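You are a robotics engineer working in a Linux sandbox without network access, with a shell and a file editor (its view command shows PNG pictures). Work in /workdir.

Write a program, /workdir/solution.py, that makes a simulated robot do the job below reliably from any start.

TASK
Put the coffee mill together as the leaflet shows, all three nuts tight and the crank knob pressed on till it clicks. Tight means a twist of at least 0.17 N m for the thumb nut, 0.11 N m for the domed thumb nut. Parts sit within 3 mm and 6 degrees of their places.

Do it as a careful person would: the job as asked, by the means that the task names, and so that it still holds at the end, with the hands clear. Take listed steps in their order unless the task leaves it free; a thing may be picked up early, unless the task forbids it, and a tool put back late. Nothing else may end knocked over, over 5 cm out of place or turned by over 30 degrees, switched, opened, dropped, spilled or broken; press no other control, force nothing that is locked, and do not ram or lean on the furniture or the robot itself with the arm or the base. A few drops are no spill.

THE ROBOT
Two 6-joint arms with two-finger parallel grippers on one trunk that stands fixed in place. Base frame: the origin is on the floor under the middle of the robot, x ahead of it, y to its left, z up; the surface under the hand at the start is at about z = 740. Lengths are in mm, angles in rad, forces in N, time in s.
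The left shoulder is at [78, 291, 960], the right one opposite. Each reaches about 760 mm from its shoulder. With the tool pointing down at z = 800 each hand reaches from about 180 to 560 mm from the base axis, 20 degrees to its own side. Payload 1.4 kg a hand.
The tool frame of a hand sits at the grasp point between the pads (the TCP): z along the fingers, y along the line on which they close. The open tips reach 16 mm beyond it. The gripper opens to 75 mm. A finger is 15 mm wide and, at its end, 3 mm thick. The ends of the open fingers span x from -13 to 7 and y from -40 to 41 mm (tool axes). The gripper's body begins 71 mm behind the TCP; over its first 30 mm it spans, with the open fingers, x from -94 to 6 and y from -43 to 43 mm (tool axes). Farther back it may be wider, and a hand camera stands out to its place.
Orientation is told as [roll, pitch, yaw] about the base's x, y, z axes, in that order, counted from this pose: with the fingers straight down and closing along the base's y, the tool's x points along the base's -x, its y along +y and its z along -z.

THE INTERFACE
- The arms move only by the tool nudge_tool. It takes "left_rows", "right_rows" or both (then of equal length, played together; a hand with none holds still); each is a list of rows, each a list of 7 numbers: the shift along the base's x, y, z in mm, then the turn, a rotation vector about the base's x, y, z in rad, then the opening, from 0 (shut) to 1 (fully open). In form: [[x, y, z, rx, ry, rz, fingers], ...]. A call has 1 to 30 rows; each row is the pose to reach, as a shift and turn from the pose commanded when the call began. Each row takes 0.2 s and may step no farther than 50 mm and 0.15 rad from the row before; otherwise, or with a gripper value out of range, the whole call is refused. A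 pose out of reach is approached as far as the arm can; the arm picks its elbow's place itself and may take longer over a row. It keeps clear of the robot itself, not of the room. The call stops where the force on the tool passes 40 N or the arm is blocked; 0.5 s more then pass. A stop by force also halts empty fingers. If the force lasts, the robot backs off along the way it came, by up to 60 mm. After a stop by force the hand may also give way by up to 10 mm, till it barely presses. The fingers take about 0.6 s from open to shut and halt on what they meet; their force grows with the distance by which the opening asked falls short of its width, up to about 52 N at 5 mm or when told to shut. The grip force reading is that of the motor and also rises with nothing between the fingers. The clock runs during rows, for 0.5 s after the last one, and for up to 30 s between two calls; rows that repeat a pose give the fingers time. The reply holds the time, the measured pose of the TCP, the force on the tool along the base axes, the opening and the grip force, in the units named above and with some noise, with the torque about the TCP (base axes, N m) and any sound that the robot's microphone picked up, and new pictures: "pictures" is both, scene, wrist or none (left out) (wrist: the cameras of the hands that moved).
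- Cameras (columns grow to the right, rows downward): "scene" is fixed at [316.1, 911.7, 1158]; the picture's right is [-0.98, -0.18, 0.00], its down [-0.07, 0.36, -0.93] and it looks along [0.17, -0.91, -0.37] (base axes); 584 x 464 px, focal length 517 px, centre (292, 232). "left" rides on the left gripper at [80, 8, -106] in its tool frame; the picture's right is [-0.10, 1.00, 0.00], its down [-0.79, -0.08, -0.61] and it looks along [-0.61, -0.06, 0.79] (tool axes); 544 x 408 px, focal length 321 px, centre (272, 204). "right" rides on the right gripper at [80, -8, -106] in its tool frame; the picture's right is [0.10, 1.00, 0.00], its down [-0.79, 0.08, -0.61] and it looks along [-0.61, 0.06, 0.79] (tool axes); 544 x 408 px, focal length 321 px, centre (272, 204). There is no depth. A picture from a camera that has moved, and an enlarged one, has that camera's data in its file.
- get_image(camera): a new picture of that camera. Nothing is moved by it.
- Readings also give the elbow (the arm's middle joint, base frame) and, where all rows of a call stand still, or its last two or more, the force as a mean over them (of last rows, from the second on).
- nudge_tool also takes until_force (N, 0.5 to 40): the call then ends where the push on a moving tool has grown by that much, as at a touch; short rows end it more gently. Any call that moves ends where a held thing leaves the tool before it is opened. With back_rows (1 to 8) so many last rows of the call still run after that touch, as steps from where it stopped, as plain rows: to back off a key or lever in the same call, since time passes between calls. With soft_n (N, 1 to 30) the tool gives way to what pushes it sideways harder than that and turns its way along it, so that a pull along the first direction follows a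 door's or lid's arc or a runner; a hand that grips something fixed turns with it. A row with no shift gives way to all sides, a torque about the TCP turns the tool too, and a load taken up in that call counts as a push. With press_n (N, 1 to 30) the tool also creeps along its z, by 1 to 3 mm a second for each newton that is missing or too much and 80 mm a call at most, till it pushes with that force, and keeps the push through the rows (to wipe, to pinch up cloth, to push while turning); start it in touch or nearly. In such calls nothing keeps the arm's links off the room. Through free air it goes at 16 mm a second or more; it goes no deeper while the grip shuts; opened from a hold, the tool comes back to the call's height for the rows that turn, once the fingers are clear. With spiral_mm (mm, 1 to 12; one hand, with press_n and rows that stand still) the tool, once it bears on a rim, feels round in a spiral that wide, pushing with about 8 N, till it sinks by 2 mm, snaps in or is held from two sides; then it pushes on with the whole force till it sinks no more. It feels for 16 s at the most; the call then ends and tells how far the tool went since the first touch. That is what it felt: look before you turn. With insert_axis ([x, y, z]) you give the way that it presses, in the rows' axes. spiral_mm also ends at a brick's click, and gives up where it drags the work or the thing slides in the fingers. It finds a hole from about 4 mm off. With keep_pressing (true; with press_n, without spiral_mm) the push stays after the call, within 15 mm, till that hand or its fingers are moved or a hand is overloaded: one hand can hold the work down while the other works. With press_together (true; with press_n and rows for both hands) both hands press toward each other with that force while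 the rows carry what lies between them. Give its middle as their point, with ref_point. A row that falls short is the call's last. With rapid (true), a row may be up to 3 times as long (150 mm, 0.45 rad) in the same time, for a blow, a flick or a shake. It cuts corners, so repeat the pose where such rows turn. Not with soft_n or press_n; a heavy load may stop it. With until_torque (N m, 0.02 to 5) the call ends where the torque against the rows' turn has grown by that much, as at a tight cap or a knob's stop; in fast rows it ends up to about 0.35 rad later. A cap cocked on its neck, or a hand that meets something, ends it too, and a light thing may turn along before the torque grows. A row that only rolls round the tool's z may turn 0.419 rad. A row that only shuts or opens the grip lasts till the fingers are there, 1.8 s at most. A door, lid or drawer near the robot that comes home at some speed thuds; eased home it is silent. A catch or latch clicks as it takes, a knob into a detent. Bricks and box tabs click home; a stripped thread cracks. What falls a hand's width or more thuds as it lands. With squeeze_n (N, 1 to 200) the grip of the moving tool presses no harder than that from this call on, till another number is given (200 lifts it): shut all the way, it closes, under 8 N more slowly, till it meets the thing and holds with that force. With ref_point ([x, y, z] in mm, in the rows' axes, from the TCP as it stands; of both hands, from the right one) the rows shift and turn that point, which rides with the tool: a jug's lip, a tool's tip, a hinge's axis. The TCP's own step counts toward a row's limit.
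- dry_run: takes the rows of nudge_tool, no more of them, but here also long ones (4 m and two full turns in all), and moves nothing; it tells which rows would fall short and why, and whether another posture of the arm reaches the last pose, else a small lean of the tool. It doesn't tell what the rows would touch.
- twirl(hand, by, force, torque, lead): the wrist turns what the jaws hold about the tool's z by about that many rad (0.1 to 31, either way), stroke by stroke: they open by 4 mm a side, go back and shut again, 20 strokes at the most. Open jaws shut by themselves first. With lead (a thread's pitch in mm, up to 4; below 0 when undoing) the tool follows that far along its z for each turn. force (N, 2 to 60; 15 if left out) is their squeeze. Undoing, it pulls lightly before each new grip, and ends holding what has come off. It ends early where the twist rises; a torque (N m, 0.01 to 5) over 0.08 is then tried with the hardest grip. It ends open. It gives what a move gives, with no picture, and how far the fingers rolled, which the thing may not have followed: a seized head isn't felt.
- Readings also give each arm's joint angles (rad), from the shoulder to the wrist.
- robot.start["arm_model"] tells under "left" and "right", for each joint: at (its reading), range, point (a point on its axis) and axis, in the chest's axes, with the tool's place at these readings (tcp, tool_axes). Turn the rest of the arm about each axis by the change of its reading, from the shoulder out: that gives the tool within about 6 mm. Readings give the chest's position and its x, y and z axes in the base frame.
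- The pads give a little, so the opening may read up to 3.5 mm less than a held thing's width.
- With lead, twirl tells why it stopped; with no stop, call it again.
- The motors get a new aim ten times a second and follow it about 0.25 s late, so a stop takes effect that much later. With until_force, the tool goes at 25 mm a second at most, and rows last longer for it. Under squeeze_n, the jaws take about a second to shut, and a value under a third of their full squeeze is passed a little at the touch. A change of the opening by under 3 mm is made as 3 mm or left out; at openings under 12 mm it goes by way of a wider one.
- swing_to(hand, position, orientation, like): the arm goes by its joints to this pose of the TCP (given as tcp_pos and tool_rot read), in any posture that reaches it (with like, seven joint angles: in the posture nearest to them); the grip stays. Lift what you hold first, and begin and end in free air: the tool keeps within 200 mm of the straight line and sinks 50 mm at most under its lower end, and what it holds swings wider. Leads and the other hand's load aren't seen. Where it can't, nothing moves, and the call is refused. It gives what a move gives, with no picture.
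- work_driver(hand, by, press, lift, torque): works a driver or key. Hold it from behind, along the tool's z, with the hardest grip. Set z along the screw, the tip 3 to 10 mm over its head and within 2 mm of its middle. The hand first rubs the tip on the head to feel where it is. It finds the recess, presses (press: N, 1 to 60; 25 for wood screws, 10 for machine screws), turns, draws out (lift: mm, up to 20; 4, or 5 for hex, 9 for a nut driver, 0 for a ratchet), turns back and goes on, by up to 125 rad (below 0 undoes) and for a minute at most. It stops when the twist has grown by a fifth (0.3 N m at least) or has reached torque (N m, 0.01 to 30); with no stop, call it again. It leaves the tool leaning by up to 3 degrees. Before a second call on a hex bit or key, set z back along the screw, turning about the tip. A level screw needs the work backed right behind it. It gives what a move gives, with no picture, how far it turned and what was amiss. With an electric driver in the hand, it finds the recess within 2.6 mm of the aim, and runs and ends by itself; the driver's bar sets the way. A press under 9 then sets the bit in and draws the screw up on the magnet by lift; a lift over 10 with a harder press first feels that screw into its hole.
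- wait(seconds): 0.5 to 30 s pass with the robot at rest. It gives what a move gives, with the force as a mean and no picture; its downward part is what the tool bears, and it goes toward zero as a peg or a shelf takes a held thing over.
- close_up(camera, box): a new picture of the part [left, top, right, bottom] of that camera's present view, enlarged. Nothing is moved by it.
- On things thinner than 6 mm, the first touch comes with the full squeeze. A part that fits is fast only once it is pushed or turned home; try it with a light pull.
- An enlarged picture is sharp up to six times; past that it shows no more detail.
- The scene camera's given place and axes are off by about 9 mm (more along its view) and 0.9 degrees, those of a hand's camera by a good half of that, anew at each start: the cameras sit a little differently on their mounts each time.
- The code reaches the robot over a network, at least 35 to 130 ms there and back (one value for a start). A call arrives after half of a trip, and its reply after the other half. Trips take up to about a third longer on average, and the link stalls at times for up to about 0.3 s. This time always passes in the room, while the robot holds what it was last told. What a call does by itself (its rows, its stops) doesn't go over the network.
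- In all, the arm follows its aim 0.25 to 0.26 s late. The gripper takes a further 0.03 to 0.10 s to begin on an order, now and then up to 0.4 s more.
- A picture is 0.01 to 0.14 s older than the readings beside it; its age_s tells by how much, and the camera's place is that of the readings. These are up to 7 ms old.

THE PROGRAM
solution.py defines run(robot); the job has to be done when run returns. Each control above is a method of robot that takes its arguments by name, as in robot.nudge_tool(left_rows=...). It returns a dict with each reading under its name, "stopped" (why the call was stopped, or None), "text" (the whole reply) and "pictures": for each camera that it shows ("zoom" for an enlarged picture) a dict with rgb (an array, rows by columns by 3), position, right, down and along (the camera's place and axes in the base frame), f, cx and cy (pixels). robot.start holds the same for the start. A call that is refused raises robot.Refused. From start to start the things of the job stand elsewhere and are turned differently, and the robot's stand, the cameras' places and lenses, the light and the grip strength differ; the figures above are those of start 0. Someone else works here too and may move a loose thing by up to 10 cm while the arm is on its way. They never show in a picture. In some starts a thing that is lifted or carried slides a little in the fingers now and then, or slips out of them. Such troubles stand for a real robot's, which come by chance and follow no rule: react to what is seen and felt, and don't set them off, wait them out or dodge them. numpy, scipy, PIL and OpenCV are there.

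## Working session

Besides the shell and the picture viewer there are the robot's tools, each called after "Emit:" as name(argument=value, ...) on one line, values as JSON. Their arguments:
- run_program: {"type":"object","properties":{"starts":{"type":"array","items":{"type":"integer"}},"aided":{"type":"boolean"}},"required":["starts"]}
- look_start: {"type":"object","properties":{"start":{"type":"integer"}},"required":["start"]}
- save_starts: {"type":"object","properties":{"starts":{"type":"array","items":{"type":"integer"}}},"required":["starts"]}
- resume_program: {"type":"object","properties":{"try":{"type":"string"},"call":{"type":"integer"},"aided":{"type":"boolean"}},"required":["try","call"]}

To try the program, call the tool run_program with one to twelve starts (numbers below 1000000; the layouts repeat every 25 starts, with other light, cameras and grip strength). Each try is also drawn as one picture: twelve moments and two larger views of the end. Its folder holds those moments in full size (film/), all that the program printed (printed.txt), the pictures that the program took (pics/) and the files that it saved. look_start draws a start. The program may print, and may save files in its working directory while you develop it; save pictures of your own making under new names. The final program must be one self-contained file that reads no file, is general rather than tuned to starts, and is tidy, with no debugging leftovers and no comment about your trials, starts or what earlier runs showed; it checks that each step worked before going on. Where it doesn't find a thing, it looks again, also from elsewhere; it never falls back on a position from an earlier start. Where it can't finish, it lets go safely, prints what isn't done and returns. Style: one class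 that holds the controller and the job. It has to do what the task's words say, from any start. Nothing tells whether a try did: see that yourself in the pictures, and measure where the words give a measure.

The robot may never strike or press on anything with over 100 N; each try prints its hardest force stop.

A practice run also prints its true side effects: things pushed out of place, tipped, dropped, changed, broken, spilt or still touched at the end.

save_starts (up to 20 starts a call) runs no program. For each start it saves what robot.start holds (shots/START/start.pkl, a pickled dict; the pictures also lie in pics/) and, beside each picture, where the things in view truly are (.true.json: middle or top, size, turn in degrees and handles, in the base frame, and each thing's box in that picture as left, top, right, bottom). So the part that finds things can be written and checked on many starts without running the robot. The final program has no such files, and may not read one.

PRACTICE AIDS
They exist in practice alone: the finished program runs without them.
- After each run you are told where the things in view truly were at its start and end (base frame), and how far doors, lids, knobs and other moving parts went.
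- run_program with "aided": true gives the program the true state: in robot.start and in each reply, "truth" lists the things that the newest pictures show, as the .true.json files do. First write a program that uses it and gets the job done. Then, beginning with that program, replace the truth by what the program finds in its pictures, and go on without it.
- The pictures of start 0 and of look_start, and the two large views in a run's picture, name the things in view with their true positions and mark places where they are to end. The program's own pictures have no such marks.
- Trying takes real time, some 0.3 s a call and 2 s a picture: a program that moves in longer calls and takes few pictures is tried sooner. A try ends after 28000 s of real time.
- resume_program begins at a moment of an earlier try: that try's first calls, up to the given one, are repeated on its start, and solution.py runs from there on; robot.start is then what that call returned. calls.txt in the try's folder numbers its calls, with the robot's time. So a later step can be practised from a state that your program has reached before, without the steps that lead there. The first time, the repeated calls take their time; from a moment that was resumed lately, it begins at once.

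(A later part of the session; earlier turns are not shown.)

```bash
cd /workdir; cat src/d_core.py src/e_plan.py
```

```text
# ---------------------------------------------------------------- the controller and the job

class Setback(Exception):
    """A step did not work out."""


class MillBuilder:
    def __init__(self, robot):
        self.robot = robot
        self.arms = [self.make_arm(side, sign) for side, sign in (('left', 1), ('right', -1))]
        self.things = {}
        self.bench = None
        self.back = math.inf
        self.site = None
        self.take_readings(robot.start)
        for arm in self.arms:
            arm.aim = arm.readings.copy()
            arm.asked = arm.opening

    def make_arm(self, side, sign):
        along = np.array([-0.6092, -0.06 * sign, 0.7908])
        right = np.array([-0.098 * sign, 0.9952, 0])
        axes = Rotation.from_matrix(np.c_[right, np.cross(along, right), along]).as_matrix()
        foot = np.add(self.robot.start['arm_model'][side]['point'][0], self.robot.start['chest position'])
        return Record(side=side, sign=sign, foot=shift(foot[0], foot[1], self.robot.start['chest position'][2]),
                      mount=placed((80, 8 * sign, -106), axes), calibration=CALIBRATION_MEAN.copy(),
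                      push=np.zeros(6), doubt=np.full(6, 0.002 ** 2), fingers=None, held=None, grasp=None)

    # ------------------------------------------------------------ talking to the robot

    def call(self, control, **arguments):
        try:
            reply = getattr(self.robot, control)(**arguments)
        except self.robot.Refused as refusal:
            raise Setback(f'{control} was refused: {refusal}') from None
        self.take_readings(reply)
        return reply

    def take_readings(self, reply):
        for arm in self.arms:
            if f'{arm.side}_tcp_pos' in reply:
                rotation = Rotation.from_euler('xyz', reply[f'{arm.side}_tool_rot']).as_matrix()
                tool = placed(reply[f'{arm.side}_tcp_pos'], rotation) @ pointing()
                arm.readings = joint_angles(arm.foot, tool)[0]
                arm.opening = reply[f'{arm.side}_opening']
                arm.twist = reply[f'{arm.side}_wrist_torque'][2]

    def angles(self, arm):
        return link_angles(arm, arm.readings, arm.push)

    def hand(self, arm, angles=None):
        """The hand's true pose, as far as the calibration knows it."""
        return joint_frames(true_foot(arm), self.angles(arm) if angles is None else angles)[-1]

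    def solve(self, arm, pose):
        return joint_angles(true_foot(arm), pose)

    def other(self, arm):
        return self.arms[arm is self.arms[0]]

    # ------------------------------------------------------------ moving

    def drive(self, arm, path, opening=None, touching=False, rest=1, **options):
        """Lead the links through a list of joint angles, allowing for friction and backlash."""
        opening = arm.asked if opening is None else opening
        last, aim, aims = self.angles(arm), arm.aim, []
        origin, push, way = arm.readings.copy(), arm.push.copy(), np.zeros(6)
        expected, pace = arm.readings, 0.0
        for target in path:
            moving = np.abs(target - last) > 2e-4
            back = moving & (np.sign(target - last) == -way)
            origin[back], push[back] = expected[back], way[back]
            way = np.where(moving, np.sign(target - last), way)
            pace = max(0.6 * pace, np.abs(target - last).max())
            last = np.where(moving, target, last)
            expected = np.where(moving, target - arm.calibration[5:11] + way * PLAY, expected)
            goal = np.where(moving, expected + joint_leads(target, way), aim)
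            step = twist_between(joint_frames(arm.foot, aim)[-1], joint_frames(arm.foot, goal)[-1])
            count = 1 + int(max(length(step[:3]) / 46, length(step[3:]) / 0.14) / (3 if options.get('rapid') else 1))
            aims += [aim + (goal - aim) * (i + 1) / count for i in range(count)]
            aim = goal
        aims += aims[-1:] * rest
        for first in range(0, len(aims), 30):
            reply = self.send(arm, aims[first:first + 30], opening, **options)
        moved = arm.readings - origin
        arm.push = np.clip(push + moved / np.maximum(PLAY, 1e-4), -1, 1)
        arm.doubt = arm.doubt + 0.0005 ** 2 + (0.004 * min(1, np.abs(moved[1:5]).max())) ** 2
        if not touching:
            gain = (np.abs(moved) > 0.006) * arm.doubt / (arm.doubt + (0.003 + 0.1 * pace) ** 2)
            arm.aim, arm.doubt = arm.aim + gain * (arm.readings - expected), arm.doubt * (1 - gain)
        return reply

    def send(self, arm, aims, opening, **options):
        start = joint_frames(arm.foot, arm.aim)[-1]
        rows = [twist_between(start, joint_frames(arm.foot, aim)[-1]).tolist() + [float(min(opening / 75, 1))]
                for aim in aims]
        reply = self.call('nudge_tool', **{f'{arm.side}_rows': rows}, **options)
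        arm.aim, arm.asked = aims[-1], opening
        if reply['stopped'] or 'out of reach' in reply['text'] or 'would meet' in reply['text']:
            arm.aim = arm.readings.copy()
            self.distrust_aim(arm)
            raise Setback(reply['stopped'] or f'the {arm.side} arm fell short')
        return reply

    def distrust_aim(self, arm):
        """The aim is to be learnt anew from the next moves, as after a stop or a change of load."""
        arm.doubt = arm.doubt + 0.015 ** 2

    def line(self, arm, start, end, pace):
        """Joint angles along the straight way between two poses of the hand, or None if out of reach."""
        twist = twist_between(start, end)
        count = 1 + int(max(length(twist[:3]) / pace, length(twist[3:]) / 0.1))
        solved = [self.solve(arm, displaced(start, twist * (i + 1) / count)) for i in range(count)]
        return [angles for angles, _ in solved] if min(room for _, room in solved) > -0.01 else None

    def go(self, arm, goal, pace, **options):
        """Move the hand straight to the goal, by `pace` mm a row."""
        path = self.line(arm, self.hand(arm), goal, pace)
        if path is None:
            raise Setback(f'the {arm.side} hand cannot reach its goal')
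        return self.drive(arm, path, **options)

    def follow(self, arm, poses, **options):
        solved = [self.solve(arm, pose) for pose in poses]
        if min(room for _, room in solved) < -0.01:
            raise Setback(f'the {arm.side} hand cannot reach its goal')
        return self.drive(arm, [angles for angles, _ in solved], **options)

    def grip(self, arm, opening, **options):
        return self.send(arm, [arm.aim], opening, **options)

    # ------------------------------------------------------------ what is known of the things

    def add(self, name, pose):
        kind = name.split()[-1]
        self.things[name] = Record(name=name, kind=kind, shape=SHAPES[kind], pose=pose, host=None, seat=None,
                                   lost=False, fitted=False, turned=0.0, decoys=[])
        return self.things[name]

    def put(self, thing, pose, host=None):
        """Note where a thing is, and on what; whatever rides on it goes along."""
        thing.pose, thing.host = pose, host
        thing.seat = inverse(host.pose) @ pose if host else None
        for rider in self.things.values():
            if rider.host is thing:
                self.put(rider, pose @ rider.seat, thing)

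    def family(self, thing):
        """The thing and all that rides on it."""
        return [thing] + [member for rider in self.things.values() if rider.host is thing
                          for member in self.family(rider)]

    def body(self, thing):
        return [(member.shape, inverse(thing.pose) @ member.pose) for member in self.family(thing)]

    def scenery(self, *left_out):
        """The (shape, pose) of everything but the families of the given things."""
        for arm in self.arms:
            if arm.held:
                self.put(arm.held, self.hand(arm) @ arm.grasp)
        names = {member.name for thing in left_out for member in self.family(thing)}
        return [(thing.shape, thing.pose) for thing in self.things.values() if thing.name not in names]

    def loose(self):
        """The things that stand on the table by themselves."""
        return [thing for thing in self.things.values()
                if thing.host is None and not any(arm.held is thing for arm in self.arms)]

    # ------------------------------------------------------------ keeping clear

    def cloud(self, *left_out):
        """Points on all things but the given ones."""
        return np.concatenate([np.zeros((1, 3))] + [carry(pose, shape.skin) for shape, pose in self.scenery(*left_out)])

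    def partner_cloud(self, arm):
        partner = self.other(arm)
        return carry(self.hand(partner), np.concatenate([
            np.linspace(a, b, 5) for hull in hand_hulls(round(partner.opening))
            for a, b in itertools.combinations(hull.corners, 2)]))

    def leaflet_distance(self, points):
        """The leaflet leans back from just behind the farthest part."""
        return ((self.back - points[:, 0]) * math.cos(25 * DEG) + (points[:, 2] - TABLE) * math.sin(25 * DEG)).min()

    def clearance(self, arm, pose, opening, cloud):
        """How far the hand stays from the cloud, the table and the leaflet; -1 where the arm cannot go."""
        angles, room = self.solve(arm, pose)
        if room < 0.04:
            return -1.0
        hulls = hand_hulls(round(opening))
        corners = np.concatenate([hull.corners for hull in hulls[:-1]])
        read = joint_frames(arm.foot, angles - arm.calibration[5:11])[-1]
        if body_distance(carry(read, corners)) < 22 or body_distance(carry(read, arm.mount[None, :3, 3])) < 30:
            return -1.0
        bulk = carry(pose, np.r_[corners[corners[:, 2] < -30], hulls[-1].corners])
        near = cloud[(np.abs(cloud - carry(pose, (-20, 0, -90))) < 190).all(1)]
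        return min(hull_distance(hulls, carry(inverse(pose), near)), bulk[:, 2].min() - TABLE,
                   self.leaflet_distance(bulk))

    def load_clearance(self, arm, pose, tree):
        """How far the held thing stays from the points of the tree and from the rest; -1 if it leans too far."""
        if arm.held is None:
            return 60.0
        pose = pose @ arm.grasp
        if arm.held.kind == 'case' and lean_of(pose) > 12 * DEG:
            return -1.0
        skin = np.concatenate([carry(pose @ place, shape.skin[::3]) for shape, place in self.body(arm.held)])
        return min(tree.query(skin, distance_upper_bound=60)[0].min(), skin[:, 2].min() - TABLE,
                   body_distance(skin), self.leaflet_distance(skin), 60)

    def routes(self, arm, start, goal):
        """Ways between two sets of joint angles, the lowest first: up, across and down."""
        def lifted(angles, height):
            pose = self.hand(arm, angles)
            for rise in np.arange(height, 0, -10):
                path = self.line(arm, pose, raised(pose, rise), 15)
                if path:
                    return [angles] + path
            return [angles]

        def between(a, b):
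            return list(np.linspace(a, b, 2 + int(np.abs(b - a).max() / 0.04)))[1:]

        heights = (0, 40, 80, 130, 190)
        ups, downs = {h: lifted(start, h) for h in heights}, {h: lifted(goal, h)[::-1] for h in heights}
        options = [(up + down + 900 * swing, up, down, swing) for up in heights for down in heights
                   for swing in ((0, 0.12, 0.25, 0.4) if up and down else (0,))]
        for _, up, down, swing in sorted(options):
            first, last = ups[up], downs[down]
            a, b = first[-1] - swing * np.eye(6)[1], last[0] - swing * np.eye(6)[1]
            yield first + between(first[-1], a) + between(a, b) + between(b, last[0]) + last[1:]
            straight = None if swing else self.line(arm, self.hand(arm, a), self.hand(arm, b), 15)
            if straight:
                yield first + straight + last[1:]

    def travel(self, arm, goal, opening=None, **options):
        """Move the hand, with what it holds, to the goal by a way that keeps clear of everything."""
        opening = arm.asked if opening is None else opening
        width = arm.opening if arm.held else max(opening, arm.opening)
        cloud = np.r_[self.cloud(*[arm.held] if arm.held else []), self.partner_cloud(arm)]
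        tree = cKDTree(cloud)
        start, (end, _) = self.angles(arm), self.solve(arm, goal)
        known = {}

        def free(angles):
            key = angles.round(3).tobytes()
            if key not in known:
                pose = self.hand(arm, angles)
                known[key] = pose[:3, 3], min(self.clearance(arm, pose, width, cloud),
                                              self.load_clearance(arm, pose, tree))
            return known[key]

        def safe(angles, margin):
            position, room = free(angles)
            return room >= min(margin, *[gap - 2 + 0.15 * length(position - place)
                                         for place, gap in (free(start), free(end))])

        for margin in (22, 12) if free(end)[1] > 0 else ():
            for path in self.routes(arm, start, end):
                if all(safe(angles, margin) for angles in path[::4] + path):
                    return self.drive(arm, self.thinned(arm, path), opening, **options)
        raise Setback(f'no clear way for the {arm.side} hand')

    def thinned(self, arm, path):
        """As few of the path's steps as keep the hand's pace moderate."""
        kept, last = [], self.hand(arm, path[0])
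        for angles in path[1:-1]:
            pose = self.hand(arm, angles)
            step = twist_between(last, pose)
            if length(step[:3]) > 22 or length(step[3:]) > 0.075:
                kept.append(angles)
                last = pose
        last = kept[-1] if kept else path[0]
        return kept + [last + (path[-1] - last) * share for share in (0.55, 0.85, 1)]

    def park(self, arm):
        place = shift(240, 430 * arm.sign, 985) @ pointing(0.5 * arm.sign, 0.1)
        if length(self.hand(arm)[:3, 3] - place[:3, 3]) > 40:
            self.travel(arm, place)
```

```bash
cd /workdir; cat src/f_find.py src/dev.py; cat tools/sv.py tools/t4.py tools/b.sh exp/s1.py
```

```text
    # ------------------------------------------------------------ looking

    def look(self, arm, picture=None):
        """A view from the hand's camera: of the given picture, or of a new one."""
        picture = picture or self.call('get_image', camera=arm.side)['pictures'][arm.side]
        axes = Rotation.from_matrix(np.array([picture[k] for k in ('right', 'down', 'along')]).T).as_matrix()
        arm.readings = joint_angles(arm.foot, placed(picture['position'], axes) @ inverse(arm.mount))[0]
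        view = make_view(picture, self.hand(arm) @ camera_mount(arm), self.hand(arm), arm.opening)
        view.arm, view.readings, view.push, view.slop = arm, arm.readings.copy(), arm.push.copy(), np.zeros(6)
        return view

    def look_at(self, arm, thing, margin):
        """A view enlarged to what should show of a thing, with a margin (mm); None if little should show."""
        lens = make_view(self.robot.start['pictures'][arm.side], self.hand(arm) @ camera_mount(arm),
                         self.hand(arm), arm.opening)
        others = self.scenery(thing)
        edge = outline(lens, self.body(thing), thing.pose, others, spacing=2)
        if len(edge.pixels) < 10:
            return None
        low, high = edge.pixels.min(0) - margin * edge.scale, edge.pixels.max(0) + margin * edge.scale
        half = lens.size / 2 * np.clip(((high - low) / lens.size).max(), 0.2, 1)
        middle = np.clip((low + high) / 2, half, lens.size - half)
        window = [int(v) for v in (*(middle - half), *(middle + half))]
        return self.look(arm, self.call('close_up', camera=arm.side, box=window)['pictures']['zoom'])

    def match(self, view, thing, radius, spread, widths=(3, 1.5, 0.8)):
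        """Fit a thing with its riders to the view, within `radius` mm of where it is thought to be."""
        others = self.scenery(thing)
        body = self.body(thing)
        return refine(view, body, seek(view, body, thing.pose, radius, others), spread, others, widths, thing.pose)

    def sight(self, arm, thing, radius=10):
        """Take a close look at a thing and correct its place; tells whether it is there."""
        view = self.look_at(arm, thing, radius + 2)
        if view is None:
            return False
        fit = self.match(view, thing, radius, DOUBTS.get(thing.kind, (6, 6, 1.5, 0.01, 0.01, 0.05)))
        if fit.support > 0.5:
            self.put(thing, fit.pose, thing.host)
        return fit.support > 0.5

    def sight_held(self, arm):
        """See how the thing lies between the fingers."""
        thing = arm.held
        view = self.look_at(arm, thing, 9)
        if view is not None:
            spin = 0.06 if LOOKS.get(thing.kind, (0, 1))[1] else 1e-3
            fit = self.match(view, thing, 6, (4, 4, 2.5, 0.07, 0.07, spin))
            if fit.support > 0.45:
                arm.grasp = inverse(view.tool) @ fit.pose
                return
        raise Setback(f'the {thing.name} does not show in the hand as it should')

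    def review(self, arm):
        """Check that the things in the hand camera's view are still where they were."""
        view = self.look(arm)
        for thing in self.loose():
            fit = self.match(view, thing, 6, (5, 5, 3, 0.02, 0.02, 0.05), (3, 2))
            thing.lost |= fit.count >= 25 and fit.support < 0.35
        if any(thing.lost for thing in self.loose()):
            raise Setback('something has been moved')

    # ------------------------------------------------------------ taking stock

    def tour(self, arm, offset=0.0):
        """Views of the table from a round of places."""
        self.park(self.other(arm))
        views = []
        for bearing, radius, yaw, pitch, opening in VIEWPOINTS[arm.side]:
            place = standing(*arm.foot[:2, 3], 990, (bearing + offset) * DEG) @ shift(radius)
            try:
                self.travel(arm, place @ pointing(yaw * DEG, pitch * DEG), opening, rest=2)
            except Setback:
                continue
            views.append(self.look(arm))
        return views

    def survey(self):
        """Calibrate the arms and find all things."""
        views = [self.look(arm, self.robot.start['pictures'][arm.side]) for arm in self.arms]
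        for arm in self.arms:
            views += self.tour(arm)
        self.take_stock(views)

    def take_stock(self, views):
        for arm in self.arms:
            arm.fingers = fit_mount([view for view in views if view.arm is arm and view.opening > 15], arm.mount)
            arm.calibration[11:] = arm.fingers.twist
        self.calibrate(views, [])
        self.calibrate(views, [sighting for kind in ('lid', 'hopper', 'ring', 'wheel', 'drawer')
                               for sighting in self.landmark(kind, views)])
        for names, radius in ((('lid', 'hopper', 'case', 'drawer', 'ring', 'wheel'), 15),
                              (('rack', 'block', 'knob', 'first nut', 'second nut', 'bush', 'crank', 'dome'), 5)):
            for name in names:
                thing = self.add(name, shift(z=-1e3))
                if name == 'block':
                    for rider, seat in ON_THE_BLOCK.items():
                        self.put(self.add(rider, thing.pose), thing.pose @ seat, thing)
                self.find(thing, views)
            fits = [(view, thing, self.match(view, thing, radius, (8, 8, 4, 0.02, 0.02, 0.05), (4, 2.5, 1.5)))
                    for view in views for thing in self.loose() if not thing.lost and thing.kind != 'rack']
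            self.calibrate(views, [found for found in fits if found[2].support > 0.7 and found[2].count > 20])
            for thing in self.loose():
                self.put(thing, thing.pose)

    def landmark(self, kind, views):
        """Sightings of one thing in single views, which need no calibration."""
        fits = []
        for view in views:
            score, pose = vote([view], kind, count=1)[0]
            fit = refine(view, alone(SHAPES[kind]), pose, (15, 15, 15, 0.05, 0.05, 0.08), widths=(5, 3, 2))
            if score > 0.45 and fit.support > 0.72:
                fits.append((view, fit))
        groups = [[(view, fit) for view, fit in fits if length((fit.pose - centre.pose)[:2, 3]) < 75]
                  for _, centre in fits]
        group = max(groups, key=lambda group: sum(fit.support for _, fit in group), default=[])
        mark = Record(kind='lid' if kind == 'hopper' else kind)
        for _, fit in group:
            mark.pose = standing(*fit.pose[:2, 3], TABLE, yaw_of(fit.pose))
        return [(view, mark, fit) for view, fit in group]

    def find(self, thing, views, area=WHOLE_TABLE):
        """Put a thing where the views show it best; it counts as lost while that is in doubt."""
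        others, body, middle = self.scenery(thing), self.body(thing), shift(*thing.shape.middle)
        _, sectors, needed = LOOKS[thing.kind]
        places = [(score, pose) for score, pose in vote(views, thing.kind, others, area, count=3 + len(thing.decoys))
                  if all(length(pose[:2, 3] - decoy) > 12 for decoy in thing.decoys)]
        rated = []
        for score, pose in places:
            for yaw in np.linspace(0, 2 * math.pi, max(sectors, 2) if sectors else 1, endpoint=False):
                if score > places[0][0] - 0.15:
                    option = pose @ middle @ turn(2, yaw) @ inverse(middle)
                    fits = [refine(view, body, option, (3, 3, 1.5, 0.01, 0.01, 0.04), others, (4,)) for view in views]
                    support = sum(fit.support * fit.count for fit in fits) / (10 + sum(fit.count for fit in fits))
                    rated.append((score + support, option))
        score, pose = max(rated, key=lambda option: option[0])
        self.put(thing, pose)
        thing.lost = score < needed
        return rated

    def calibrate(self, views, sightings):
        """Adjust the arms' calibrations and the things' places until the (view, thing, fit) sightings agree."""
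        things = list({id(thing): thing for _, thing, _ in sightings}.values())
        columns, size = {}, 0
        for group, count in ((self.arms, 17), (things, 3), (views, 6)):
            for item in group:
                columns[id(item)], size = np.arange(size, size + count), size + count
        measured = []
        for view, thing, fit in sightings:
            axes = both_axes(view.camera[:3, :3])
            measured.append((view, thing, inverse(view.camera) @ fit.pose,
                             loosened(axes.T @ fit.information @ axes, (0.25, 0.25, 0.8, 0.003, 0.003, 0.002))))

        def frames_of(view):
            return joint_frames(true_foot(view.arm), link_angles(view.arm, view.readings, view.push) + view.slop)

        def hold(index, stiffness, miss):
            normal[np.ix_(index, index)] += stiffness
            pull[index] -= stiffness @ miss

        for tolerance in (1e5, 3000, 300, 30, 12, 12):
            normal, pull = np.eye(size) * 1e-6, np.zeros(size)
            for arm in self.arms:
                hold(columns[id(arm)], np.diag(CALIBRATION_SPREAD ** -2), arm.calibration - CALIBRATION_MEAN)
                hold(columns[id(arm)][11:], arm.fingers.information, arm.calibration[11:] - arm.fingers.twist)
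            for view in views:
                hold(columns[id(view)], np.eye(6) / 0.0017 ** 2, view.slop)
            for view, thing, relative, information in measured:
                frames = frames_of(view)
                camera = frames[-1] @ camera_mount(view.arm)
                seen, axes = camera @ relative, both_axes(camera[:3, :3])
                is_round = not LOOKS[thing.kind][1]
                miss = twist_between(standing(*thing.pose[:3, 3], yaw_of(seen)) if is_round else thing.pose, seen)
                joints = joint_effects(frames, seen[:3, 3])
                effects = np.c_[rigid_effects(frames[0][:3, 3], np.eye(3), seen[:3, 3])[:, :5], joints,
                                rigid_effects(camera[:3, 3], frames[-1][:3, :3], seen[:3, 3]),
                                -np.eye(6)[:, [0, 1, 5]] * (1, 1, not is_round), joints]
                weight = axes @ information @ axes.T
                weight /= 1 + miss @ weight @ miss / tolerance
                index = np.r_[columns[id(view.arm)], columns[id(thing)], columns[id(view)]]
                normal[np.ix_(index, index)] += effects.T @ weight @ effects
                pull[index] -= effects.T @ weight @ miss
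            step = np.linalg.solve(normal, pull)
            for arm in self.arms:
                arm.calibration = arm.calibration + step[columns[id(arm)]]
            for view in views:
                view.slop = view.slop + step[columns[id(view)]]
            for thing in things:
                x, y, yaw = step[columns[id(thing)]]
                thing.pose = displaced(thing.pose, np.array([x, y, 0, 0, 0, yaw]))
        for view in views:
            view.tool = frames_of(view)[-1]
            view.camera = view.tool @ camera_mount(view.arm)


# ================= dev harness =================
import pickle, time, os, re
np.set_printoptions(precision=2,suppress=True,linewidth=190)
TN={'coffee mill case':'case','mill drawer':'drawer','grinding ring':'ring','spindle':'spindle','hopper':'hopper','hopper lid':'lid','bush':'bush','setting wheel':'wheel','crank':'crank','washer':'washer','thumb nut':'nut','domed thumb nut':'dome','crank knob':'knob'}
ROUND={'ring','lid','bush','wheel','washer','nut','dome','knob'}
def tpose(t):
    T=standing(*t['centre'][:2],t['foot_top_z'][0],t['yaw']*DEG)
    return T@shift(41.6,0,0)@turn(2,math.pi)@shift(83.2,0,0)@turn(2,math.pi) if t['name']=='crank' and 0 else T@shift(-41.6,0,0) if t['name']=='crank' else T
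def ps(T): return f"({T[0,3]:.1f},{T[1,3]:.1f},{T[2,3]:.1f} yaw {yaw_of(T)/DEG:.1f} tilt {T[0,2]/DEG:.1f},{T[1,2]/DEG:.1f})"
def drawn(view,items,scale=1):
    im=cv2.resize(view.rgb[...,::-1],None,fx=scale,fy=scale,interpolation=cv2.INTER_CUBIC).copy()
    for k,(sh,T) in enumerate(items):
        for p in outline(view,alone(sh),T,items[:k]+items[k+1:],6/scale).pixels*scale: cv2.circle(im,(int(p[0]*16-8),int(p[1]*16-8)),10,(0,255,0),-1,cv2.LINE_AA,4)
    return im
class Dev(MillBuilder):
    n=0; truth=None; k=0; verbose=False
    def call(s,control,**a):
        r=super().call(control,**a); s.n+=1; s.last={k:v for k,v in r.items() if k!='pictures'}
        if r.get('truth'): s.truth=r['truth']
        extra=[l for l in r['text'].split('\n') if not re.match(r'(left|right)_|time_s|chest|(left|right) joints allow|truth',l) and l.strip()] if control not in('close_up','get_image','dry_run') else []
        if r.get('stopped') or extra: print(f'   [{s.n}] {control}',r.get('stopped'),extra)
        return r
    def save(s,tag):
        d={k:v for k,v in vars(s).items() if k!='robot'}; d['start']=getattr(s,'start0',None) or s.robot.start
        pickle.dump(d,open(f'ck_{tag}.pkl','wb')); print(f'CHECKPOINT {tag} at call {s.n}')
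    @classmethod
    def load(c,robot,fn):
        s=c.__new__(c); d=pickle.load(open(fn,'rb')); s.start0=d.pop('start'); vars(s).update(d)
        class R:
            start=s.start0
            def __getattr__(self,k): return getattr(robot,k)
        s.robot=R(); return s
    def pic(s,view,items,tag=''):
        s.k+=1; cv2.imwrite(f'v{s.n:03d}_{s.k:02d}_{tag}.jpg',drawn(view,items))
    def show(s,arm,tag=''):
        h=arm.side; l=s.last
        print(f"[{s.n}] {tag} {ps(s.hand(arm)@turn(1,math.pi))} op {arm.opening} F {l.get(h+'_contact_force')} T {l.get(h+'_wrist_torque')} lag {np.round((arm.aim-arm.readings)*1e3)}")
    def tr(s,name):
        return [(t['centre'],t['yaw'],t['tilt'],t['foot_top_z']) for t in s.truth if TN.get(t['name'])==name]
    def scene(s,p,r=110):
        c=s.robot.start['pictures']['scene']; Y=np.array([c['right'],c['down'],c['along']])@(np.array(p)-c['position']); u,v=Y[:2]/Y[2]*c['f']+[c['cx'],c['cy']]; w=r*c['f']/Y[2]
        s.call('close_up',camera='scene',box=[int(max(0,u-w*1.26)),int(max(0,v-w)),int(min(584,u+w*1.26)),int(min(464,v+w))])
"""offline survey data"""
import sys,glob,pickle,json,time
sys.path.insert(0,'/workdir/tools')
open('/workdir/viz/all.py','w').write(''.join(open(f).read() for f in sorted(glob.glob('/workdir/src/[a-z]_*.py'))+['/workdir/src/dev.py']))
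exec(compile(open('/workdir/viz/all.py').read(),'/workdir/viz/all.py','exec'))
from mont import mont
TN['spindle block']='block'
def loadsv(n,cls=None):
    d=pickle.load(open(sorted(glob.glob(f'/workdir/runs/*_start{n}/survey.pkl'))[-1],'rb'))
    for p in list(d['start']['pictures'].values())+[l['pic'] for l in d['log']]: p['rgb']=cv2.imdecode(p['rgb'],1)
    s=(cls or MillBuilder)(Record(start=d['start'])); views=[]
    for l in d['log']:
        a=s.arms[l['side']=='right']; a.push=l['push']; a.opening=l['opening']; views.append(s.look(a,picture=l['pic']))
    T={}
    for t in d['truth']:
        k=TN.get(t['name'])
        if k=='nut' and k in T and length(T[k][:2,3]-t['centre'][:2])>8: k='nut2'
        if k and k not in T: T[k]=tpose(t)
    if 'spindle' in T: T['block']=standing(*T['spindle'][:2,3],740,yaw_of(T['spindle']))
    pegs=[t['centre'] for t in d['truth'] if t['name']=='bamboo peg']
    return s,views,T,pegs
from sv import *
class B(MillBuilder):
    def find(s,t,views,*a):
        r=super().find(t,views,*a); t.rated=sorted([x[0] for x in r],reverse=True); return r
for n in map(int,sys.argv[1:]):
    s,views,T,pegs=loadsv(n,B); t0=time.time(); s.take_stock(views); out=[]
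    ks=[k for k in ('lid','hopper','case','drawer','ring') if k in T]
    A=np.array([T[k][:2,3] for k in ks]); Bp=np.array([s.things[k].pose[:2,3] for k in ks])
    H=(A-A.mean(0)).T@(Bp-Bp.mean(0)); th=math.atan2(H[0,1]-H[1,0],H[0,0]+H[1,1]); M=standing(*Bp.mean(0),0,th)@shift(*-A.mean(0)); es=[]
    for t in s.loose():
        k=t.kind; tr=[M@T[q] for q in (k,k+'2') if q in T]; P=t.pose
        e=min((length(P[:2,3]-Q[:2,3]),wrapped(yaw_of(P)-yaw_of(Q),math.pi if k=='hopper' else 2*math.pi)/DEG if LOOKS[k][1] else 0) for Q in tr) if tr else (0,0); es.append(e[0])
        out.append(f'{k[:4]} '+'/'.join(f'{x*100:.0f}' for x in t.rated[:2])+('?' if t.lost else '')+(f' ERR({e[0]:.0f},{e[1]:.0f})' if e[0]>4 or abs(e[1])>4 else ''))
    print(n,f'e{np.median(es):.1f}',' '.join(out),f'{time.time()-t0:.0f}s',flush=True)
    pickle.dump(dict(M=M,cams=[(v.camera,v.tool) for v in views],things=s.things,cal=[a.calibration for a in s.arms]),open(f'/workdir/viz/cal{n}.pkl','wb'))
#!/bin/bash
# b.sh extra.py : dev build
cd /workdir; cat src/[a-z]_*.py src/dev.py "$@" > solution.py
SURVEY = {'left': [(30, 320, -90, 0), (30, 260, -60, 30), (-15, 320, 90, 0), (-30, 320, -30, 0), (-60, 260, 60, 30)],
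          'right': [(0, 320, 60, 15), (0, 320, 60, 30), (30, 320, -90, 0), (60, 320, -60, 30), (45, 320, 90, 0)]}
def run(robot):
    s=Dev(robot); L,R=s.arms; log=[]; truth=list(robot.start['truth'])
    def keep(arm,pic):
        d=dict(pic); d['rgb']=cv2.imencode('.png',np.asarray(pic['rgb']))[1]
        log.append(dict(side=arm.side,pic=d,push=arm.push.copy(),opening=arm.opening))
    def joint_go(arm,H,**k):
        a,b=s.angles(arm),joint_angles(true_foot(arm),H)[0]
        return s.drive(arm,s.thinned(arm,list(np.linspace(a,b,2+int(np.abs(b-a).max()/.03)))),**k)
    for arm in s.arms: keep(arm,robot.start['pictures'][arm.side])
    for arm in s.arms:
        o=s.other(arm); joint_go(o,shift(240,430*o.sign,985)@pointing(.5*o.sign,.1))
        for (az,r,yaw,p),op in zip(SURVEY[arm.side],(40,20,0,0,0)):
            H=standing(*arm.foot[:2,3],990,az*DEG)@shift(r)@pointing(yaw*DEG,p*DEG)
            try: rep=joint_go(arm,H,opening=op,rest=2,pictures='wrist')
            except Setback as e: print(e); continue
            keep(arm,rep['pictures'][arm.side]); truth+=rep['truth']
    st={k:v for k,v in robot.start.items() if k!='pictures'}
    st['pictures']={k:{**p,'rgb':cv2.imencode('.png',np.asarray(p['rgb']))[1]} for k,p in robot.start['pictures'].items()}
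    pickle.dump(dict(start=st,log=log,truth=truth),open('survey.pkl','wb')); print('t',s.last['time_s'])
```

```bash
cd /workdir; cat old/ph.py old/slide.py
```

```text
def pinch(x,y,tip,yaw,pitch=0.0):
    back=np.interp(pitch/DEG,[0,10,30,45],[7,7,2.5,0])
    return standing(x,y,tip,yaw)@shift(-back)@pointing(0,pitch)@shift(-8,0,-15.5)
def rimpinch(az,flip,pitch):
    return turn(2,az)@shift(0,36.6,31)@pinch(0,0,0,flip,pitch)@shift(0,0,0)
GR=dict(ring=(44,14),spindle=(10,64),nut=(22,13),lid=(22,11.5),bush=(18,2.5),wheel=(36,2),crank=(22,2.5),washer=(20,-5),dome=(24,3),knob=(31,14),hopper=(3,0))
class Ph(Dev):
    def others(s,t): return [(o.shape,o.pose) for o in s.things.values() if o is not t and length(o.pose[:3,3]-t.pose[:3,3])<260]
    def locate(s,arm,t,radius=10,spread=(6,6,1.5,.01,.01,.05),margin=12,pts=None):
        sh=t.shape
        if pts is None: pts=carry(t.pose,list(itertools.product(*zip(sh.low-margin,sh.high+margin))))
        v=s.look(arm,pts)
        if arm.held: arm.held.pose=s.part(arm)
        oth=s.others(t)
        T=seek(v,alone(sh),t.pose,radius,oth); f=refine(v,alone(sh),T,spread,oth,prior=t.pose)
        print(f'[{s.n}] locate',t.name,ps(f.pose),'moved',f.pose[:3,3]-t.pose[:3,3],round(f.support,2),f.count); s.pic(v,[(sh,f.pose)],t.name); t.pose=f.pose; return v
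    def case(s,arm):
        c=s.things['case']; T0=c.pose; s.locate(arm,c,spread=(6,6,3,.02,.02,.03)); M=c.pose@inverse(T0)
        for t in s.things.values():
            if getattr(t,'fitted',0): t.pose=M@t.pose
    def inhand(s,arm,v=None,tilt=.04):
        t=arm.held; sh=t.shape; hand=s.hand(arm); T=hand@arm.grasp
        v=v or s.look(arm,carry(T,list(itertools.product(*zip(sh.low-5,sh.high+5))))); hand=v.tool
        T=seek(v,alone(sh),hand@arm.grasp,5); f=refine(v,alone(sh),T,[4,4,2,tilt,tilt,.06 if not t.anchor.round else 1e-3],prior=hand@arm.grasp)
        g=inverse(hand)@f.pose; print(f'[{s.n}] inhand',t.name,twist_between(arm.grasp,g)*[1,1,1,57,57,57],'origin',g[:3,3],round(f.support,2),f.count); s.pic(v,[(sh,f.pose)],'held'); arm.grasp=g; t.pose=f.pose
    def pick(s,arm,t,G,width,squeeze=200,lift=40,extra=16,**k):
        op=min(75,width+extra); rnd=t.anchor.round; y0=yaw_of(t.pose)
        s.travel(arm,raised(t.pose@G,45),opening=op); s.locate(arm,t,**k)
        t.pose=standing(*t.pose[:3,3],y0) if rnd else upright(t.pose)
        s.go(arm,raised(t.pose@G,20),pace=8); s.go(arm,t.pose@G,pace=4); print('   at grasp',twist_between(t.pose@G,s.hand(arm))*[1,1,1,57,57,57])
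        s.grip(arm,0,squeeze_n=squeeze); s.show(arm,'gripped')
        arm.held=t; arm.grasp=inverse(s.hand(arm))@t.pose
        if t.name in('hopper','drawer'): arm.doubt=arm.doubt+.015**2
        if lift: s.go(arm,raised(s.hand(arm),lift),pace=8); s.inhand(arm,tilt=.08)
    def hold_at(s,arm,P): return P@inverse(arm.grasp)
    def part(s,arm): return s.hand(arm)@arm.grasp
    def rel(s,arm): return ps(inverse(s.things['case'].pose)@s.part(arm))
    def release(s,arm,op,up=30):
        if arm.held.name in('hopper','drawer'): arm.doubt=arm.doubt+.015**2
        arm.held.pose=s.part(arm); arm.held.fitted=True; s.grip(arm,op); arm.held=None
        if up: s.go(arm,raised(s.hand(arm),up),pace=8,pictures='wrist')
    def score(s,arm,H,width,cl,hs):
        room=min(joint_angles(true_foot(arm),raised(H,h))[1] for h in hs)
        if room<.05: return -99
        c=min(s.clearance(arm,raised(H,h),width,cl) for h in hs)
        return (min(c,8) if c>0 else -50)+20*min(room,.3)-abs(joint_angles(true_foot(arm),H)[0][5])
    def plan(s,t,seat,entry,turns=None,arms=None,pitches=(13,0,25,35),top=None):
        kind=t.name.strip('2'); width,tip=GR[kind]; cl=s.cloud(t); out=[]; P=s.things['case'].pose@seat; top=top or entry+12
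        for arm in arms or s.arms:
            for p in pitches:
                if kind=='hopper': Gs=[rimpinch(a*DEG,f,p*DEG) for a in range(0,360,15) for f in(0,math.pi)]
                else: Gs=[pinch(0,0,tip,y*DEG,p*DEG) for y in (range(0,360,15) if kind not in('washer','crank') else (0,180) if kind=='crank' else (90,270))]
                A=[s.score(arm,t.pose@G,min(75,width+16),cl,(0,45)) for G in Gs]
                if turns is None:
                    G=Gs[int(np.argmax(A))]; B=[(s.score(arm,P@turn(2,y*DEG)@G,width+8,cl,(0,top)),y) for y in range(0,360,15)]
                    out.append((min(max(A),max(B)[0])-abs(p-13)*.1,arm.side,p,max(B)[1],G))
                else:
                    out+=[(min(a,s.score(arm,P@turn(2,y*DEG)@G,width+8,cl,(0,top)))-abs(p-13)*.1,arm.side,p,y,G) for a,G in zip(A,Gs) if a>-20 for y in turns]
        b=max(out,key=lambda o:o[0]); print('plan',t.name,b[:4]); return s.arms[b[1]=='right'],b[4],seat@turn(2,b[3]*DEG)
    def wiggle(s,arm,goal,radii,yaw=0,n=6,**k):
        path=[]; P=goal@arm.grasp
        for i in range(n*len(radii)):
            r=radii[i//n]; a=i*2*math.pi/n*1.07
            path.append(joint_angles(true_foot(arm),shift(r*math.cos(a),r*math.sin(a))@P@turn(2,yaw*math.sin(a*.62))@inverse(arm.grasp))[0])
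        return s.drive(arm,path+[joint_angles(true_foot(arm),goal)[0]],touching=True,**k)
    def insert(s,arm,seat,entry,over=1.5,hover=10,probe=5,top=None):
        case=s.things['case']; t=arm.held
        at=lambda h,d=(0,0): s.hold_at(arm,shift(*d)@case.pose@raised(seat,h))
        H=lambda: (inverse(case.pose@seat)@s.part(arm))[2,3]
        top=top or entry+hover; s.travel(arm,at(top+3))
        if top>entry+hover: s.case(arm); s.inhand(arm); s.go(arm,at(entry+hover),pace=8)
        for k in range(4):
            s.case(arm); s.inhand(arm)
            s.go(arm,at(entry+2.5),pace=3); print('   over',s.rel(arm))
            s.go(arm,at(max(-over,entry-probe)),pace=2,touching=True); s.show(arm,'down'); print('   down',s.rel(arm))
            if H()<entry-3 or entry<4: break
            for r in (1.2,2.2):
                s.wiggle(arm,at(max(-over,entry-probe)),[r],yaw=0.015*(t.name=='hopper')); s.show(arm,'wiggled'); print('   wig',s.rel(arm))
                if H()<entry-3: break
            if H()<entry-3: break
            s.go(arm,at(entry+hover),pace=5)
        else: raise Setback('not in')
        if entry-probe>-over: s.go(arm,at(-over),pace=4,touching=True,pictures='wrist'); s.show(arm,'down')
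        for r in (1.2,2.2,2.2):
            if H()<1.5: break
            s.wiggle(arm,at(min(-over,H()-5)),[r]); s.show(arm,'wiggled'); print('   wig',s.rel(arm))
        s.call('get_image',camera=arm.side)
        print('   seated',s.rel(arm),s.tr(t.name.strip('2')),s.tr('case'))
    def fit(s,name,seat,entry,turns=None,lift=40,top=None,**k):
        t=s.things[name]; arm,G,seat=s.plan(t,seat,entry,turns,top=top,**k); w=GR[name.strip('2')][0]
        if getattr(s,'used',arm) is not arm: s.park(s.used)
        s.used=arm
        s.pick(arm,t,G,w,lift=lift); s.insert(arm,seat,entry,top=top); return arm
    def begin(s,robot,arms):
        for t in robot.start['truth']:
            n=TN.get(t['name'])
            if n:
                key=n if n not in s.things else n+'2'
                if n in s.things and length(s.things[n].pose[:2,3]-t['centre'][:2])<5: continue
                s.things[key]=Record(name=key,shape=SHAPES[n],pose=tpose(t),anchor=Record(pose=tpose(t),round=n in ROUND))
        case=s.things['case']; c=case.pose[:3,3]
        def sight(arm,view,first):
            corr=np.eye(4)
            for t in sorted(s.things.values(),key=lambda t:t.name!='case'):
                T=corr@t.anchor.pose; oth=[(o.shape,corr@o.anchor.pose) for o in s.things.values() if o is not t]
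                if t is case:
                    T=seek(view,alone(t.shape),T,45 if first else 20,oth); f=refine(view,alone(t.shape),T,[20,20,20,.08,.08,.08],oth,(9,6,4,2,1.5)); corr=f.pose@inverse(t.anchor.pose)
                else:
                    T=seek(view,alone(t.shape),T,6,oth); f=refine(view,alone(t.shape),T,[5,5,3,.02,.02,.05],oth,(2,1.5))
                if f.support>.6 and f.count>25 and t.name!='spindle': s.note(view,t,f)
            s.calibrate()
        for arm in s.arms:
            view=s.look(arm,picture=robot.start['pictures'][arm.side]); arm.fingers=fit_mount([view],arm.mount); arm.calibration[11:]=arm.fingers.twist
        for arm in arms:
            o=s.other(arm); s.go(o,shift(230,o.sign*430,980)@pointing(.5*o.sign,5*DEG))
            for i,(yaw,pitch,dz,back) in enumerate([(0,5,0,110),(-50,5,-20,100),(-85,8,-10,60),(45,10,-30,80),(-20,25,-20,130)]):
                yaw*=arm.sign*DEG; p=c[:2]-back*np.array([math.cos(yaw),math.sin(yaw)])
                try: r=s.go(arm,shift(*p,985+dz)@pointing(yaw,pitch*DEG),pace=35,pictures='wrist',rest=2)
                except Setback as e: print(e); continue
                sight(arm,s.look(arm,picture=r['pictures'][arm.side]),i<2)
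        M=case.anchor.pose@inverse(case.pose)
        for t in s.things.values(): t.pose=t.anchor.pose if t.name!='spindle' else M@t.pose
def G(x,y,z,yaw,pitch=0,roll=0): return shift(x,y,z)@pointing(yaw*DEG,pitch*DEG,roll*DEG)
def tilted(P,w,th,h,p):
    ax=np.array([w[1],-w[0],0.])
    return displaced(P,np.r_[w[0]*p,w[1]*p,h,ax*th])
def enter(s,a,P,w,th=10*DEG,back=3,deep=6):
    """P: pose with the hole's mouth at the peg's top"""
    H=lambda h,p,t=th: s.hold_at(a,tilted(P,w,t,h,p))
    J=lambda *k: joint_angles(true_foot(a),H(*k))[0]
    def where():
        d=s.part(a)[:3,3]-P[:3,3]; return np.array([d[2],d[:2]@w,d[:2]@(-w[1],w[0])])
    s.go(a,H(10,-back-2),pace=6); s.go(a,H(3,-back),pace=3); print('  over',where())
    h=3
    for goal in (-2,-4,-6):
        s.drive(a,[J(k,-back) for k in np.linspace(h,goal,3)[1:]],touching=True); h=goal; print('  down',h,where())
        if where()[0]>h+1.2: break
    top=where()[0]; p=-back
    for far in (5,10,15):
        s.drive(a,[J(h,k) for k in np.linspace(p,far,6)[1:]],touching=True); p=far; print('  slid',p,where())
        if where()[1]>.5 or where()[0]<top-1.5: break
    q=where()[1]
    s.drive(a,[J(h-2*u,p+(q+3-p)*u,th*(1-u)) for u in np.linspace(0,1,8)[1:]],touching=True); print('  straight',where())
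    s.drive(a,[J(h-2-2*u,q+3-4*u,0) for u in np.linspace(0,1,4)[1:]],touching=True); print('  end',where())
    return where()[0]<min(top,1)-2.5
SEAT=dict(spindle=60,lid=124,bush=146,wheel=156,crank=164,washer=174,dome=177)
def spindle_top(s,a):
    T=s.things; t=T['spindle']; P=standing(*t.pose[:3,3],yaw_of(t.pose))
    names=[n for n in SEAT if getattr(T[n],'fitted',0) and T[n] is not a.held]
    body=[(T[n].shape,standing(0,0,SEAT[n]-60,yaw_of(T[n].pose)-yaw_of(P) if n=='crank' else 0)) for n in names]
    pts=carry(P,list(itertools.product((-36,36),(-36,36),(70,135)))); v=s.look(a,pts)
    oth=[(T[n].shape,T[n].pose) for n in ('hopper','case')]+([(a.held.shape,s.part(a))] if a.held else [])
    f=refine(v,body,seek(v,body,P,5,oth),(4,4,2,.008,.008,.05),oth,prior=P)
    print(f'[{s.n}] stack',ps(f.pose),'moved',f.pose[:3,3]-P[:3,3],round(f.support,2),f.count); s.pic(v,[(sh,f.pose@l) for sh,l in body],'stack')
    top=carry(f.pose,(0,0,130)); t.pose=standing(*top-(0,0,130),yaw_of(f.pose))
    return top
def stack(s,name,z,turns=None,arms=None,pitches=(13,0,25,35),slide=False):
    T=s.things; case=T['case']; t=T[name]; w=GR[name][0]
    a,Gp,seat=s.plan(t,shift(z=z),0,turns,arms=arms,pitches=pitches,top=200-z); s.pick(a,t,Gp,w)
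    yaw=yaw_of(case.pose@seat)
    if name=='crank': yaw+=wrapped(yaw_of(T['spindle'].pose)-yaw,math.pi/2)
    top=carry(T['spindle'].pose,(0,0,130)); s.travel(a,s.hold_at(a,standing(*top+(0,0,22),yaw)))
    for k in range(5):
        s.inhand(a); top=spindle_top(s,a); P=standing(*top,yaw)
        if slide:
            u=s.hand(a)[:2,1]
            if enter(s,a,P,u/length(u)): break
        else:
            s.go(a,s.hold_at(a,raised(P,4)),pace=4); s.go(a,s.hold_at(a,raised(P,-7)),pace=3,touching=True); print('  pin',s.rel(a))
            if s.part(a)[2,3]<top[2]-4: break
        s.go(a,s.hold_at(a,raised(P,20)),pace=5)
    def at(h): return s.hold_at(a,standing(*top[:2],top[2]-190+h,yaw))
    H=lambda: s.part(a)[2,3]-top[2]+190
    for k in range(8):
        goal=max(z-2,H()-9); s.go(a,at(goal),pace=3,touching=True); print('  to',goal,s.rel(a),H())
        if H()>goal+2.5 and H()>z+2:
            for r in (2,3.5):
                s.wiggle(a,at(goal+3),[r,r],yaw=.1*(name=='crank')); print('  wig',s.rel(a),H())
                if H()<goal+5: break
        if H()<z+2: break
    s.call('get_image',camera=a.side); print('SEATED',s.tr(name),s.tr('spindle'),s.tr('case'))
    s.top=top; return a
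def strokes(s,a,n,z0,depth,names,sq=15):
    t=a.held; H=s.hand(a); c=s.part(a)[:3,3]; z=H[2,3]; cl=s.cloud(t); off=a.grasp[0,3]
    def pose(y,z): return standing(c[0],c[1],z,y)@shift(off)@pointing()
    y=yaw_of(H@turn(1,math.pi)); hi=lo=y
    ok=lambda y: s.clearance(a,pose(y,z),36,cl)>2 and abs(joint_angles(true_foot(a),pose(y,z))[0][5])<1.95
    while ok(hi+.05): hi+=.05
    while ok(lo-.05): lo-=.05
    print('range',lo/DEG,hi/DEG)
    def arc(y0,y1,z0,z1,st=.25):
        n=2+int(abs(y1-y0)/st); return [joint_angles(true_foot(a),pose(y0+(y1-y0)*u,z0+(z1-z0)*u))[0] for u in np.linspace(0,1,n)[1:]]
    tot=0
    for k in range(n):
        s.grip(a,0,squeeze_n=sq); zz=z-min(tot/6.28,depth)
        s.drive(a,arc(y,lo,zz-1,zz-1.3),touching=True,rest=2,rapid=True,pictures='wrist'); tot+=y-lo; s.show(a,f'stroke {k} {tot/6.28:.1f}'); print('   ',*[s.tr(n) for n in names])
        s.grip(a,36); s.drive(a,arc(lo,hi,zz,zz),opening=36,rapid=True); y=hi
```

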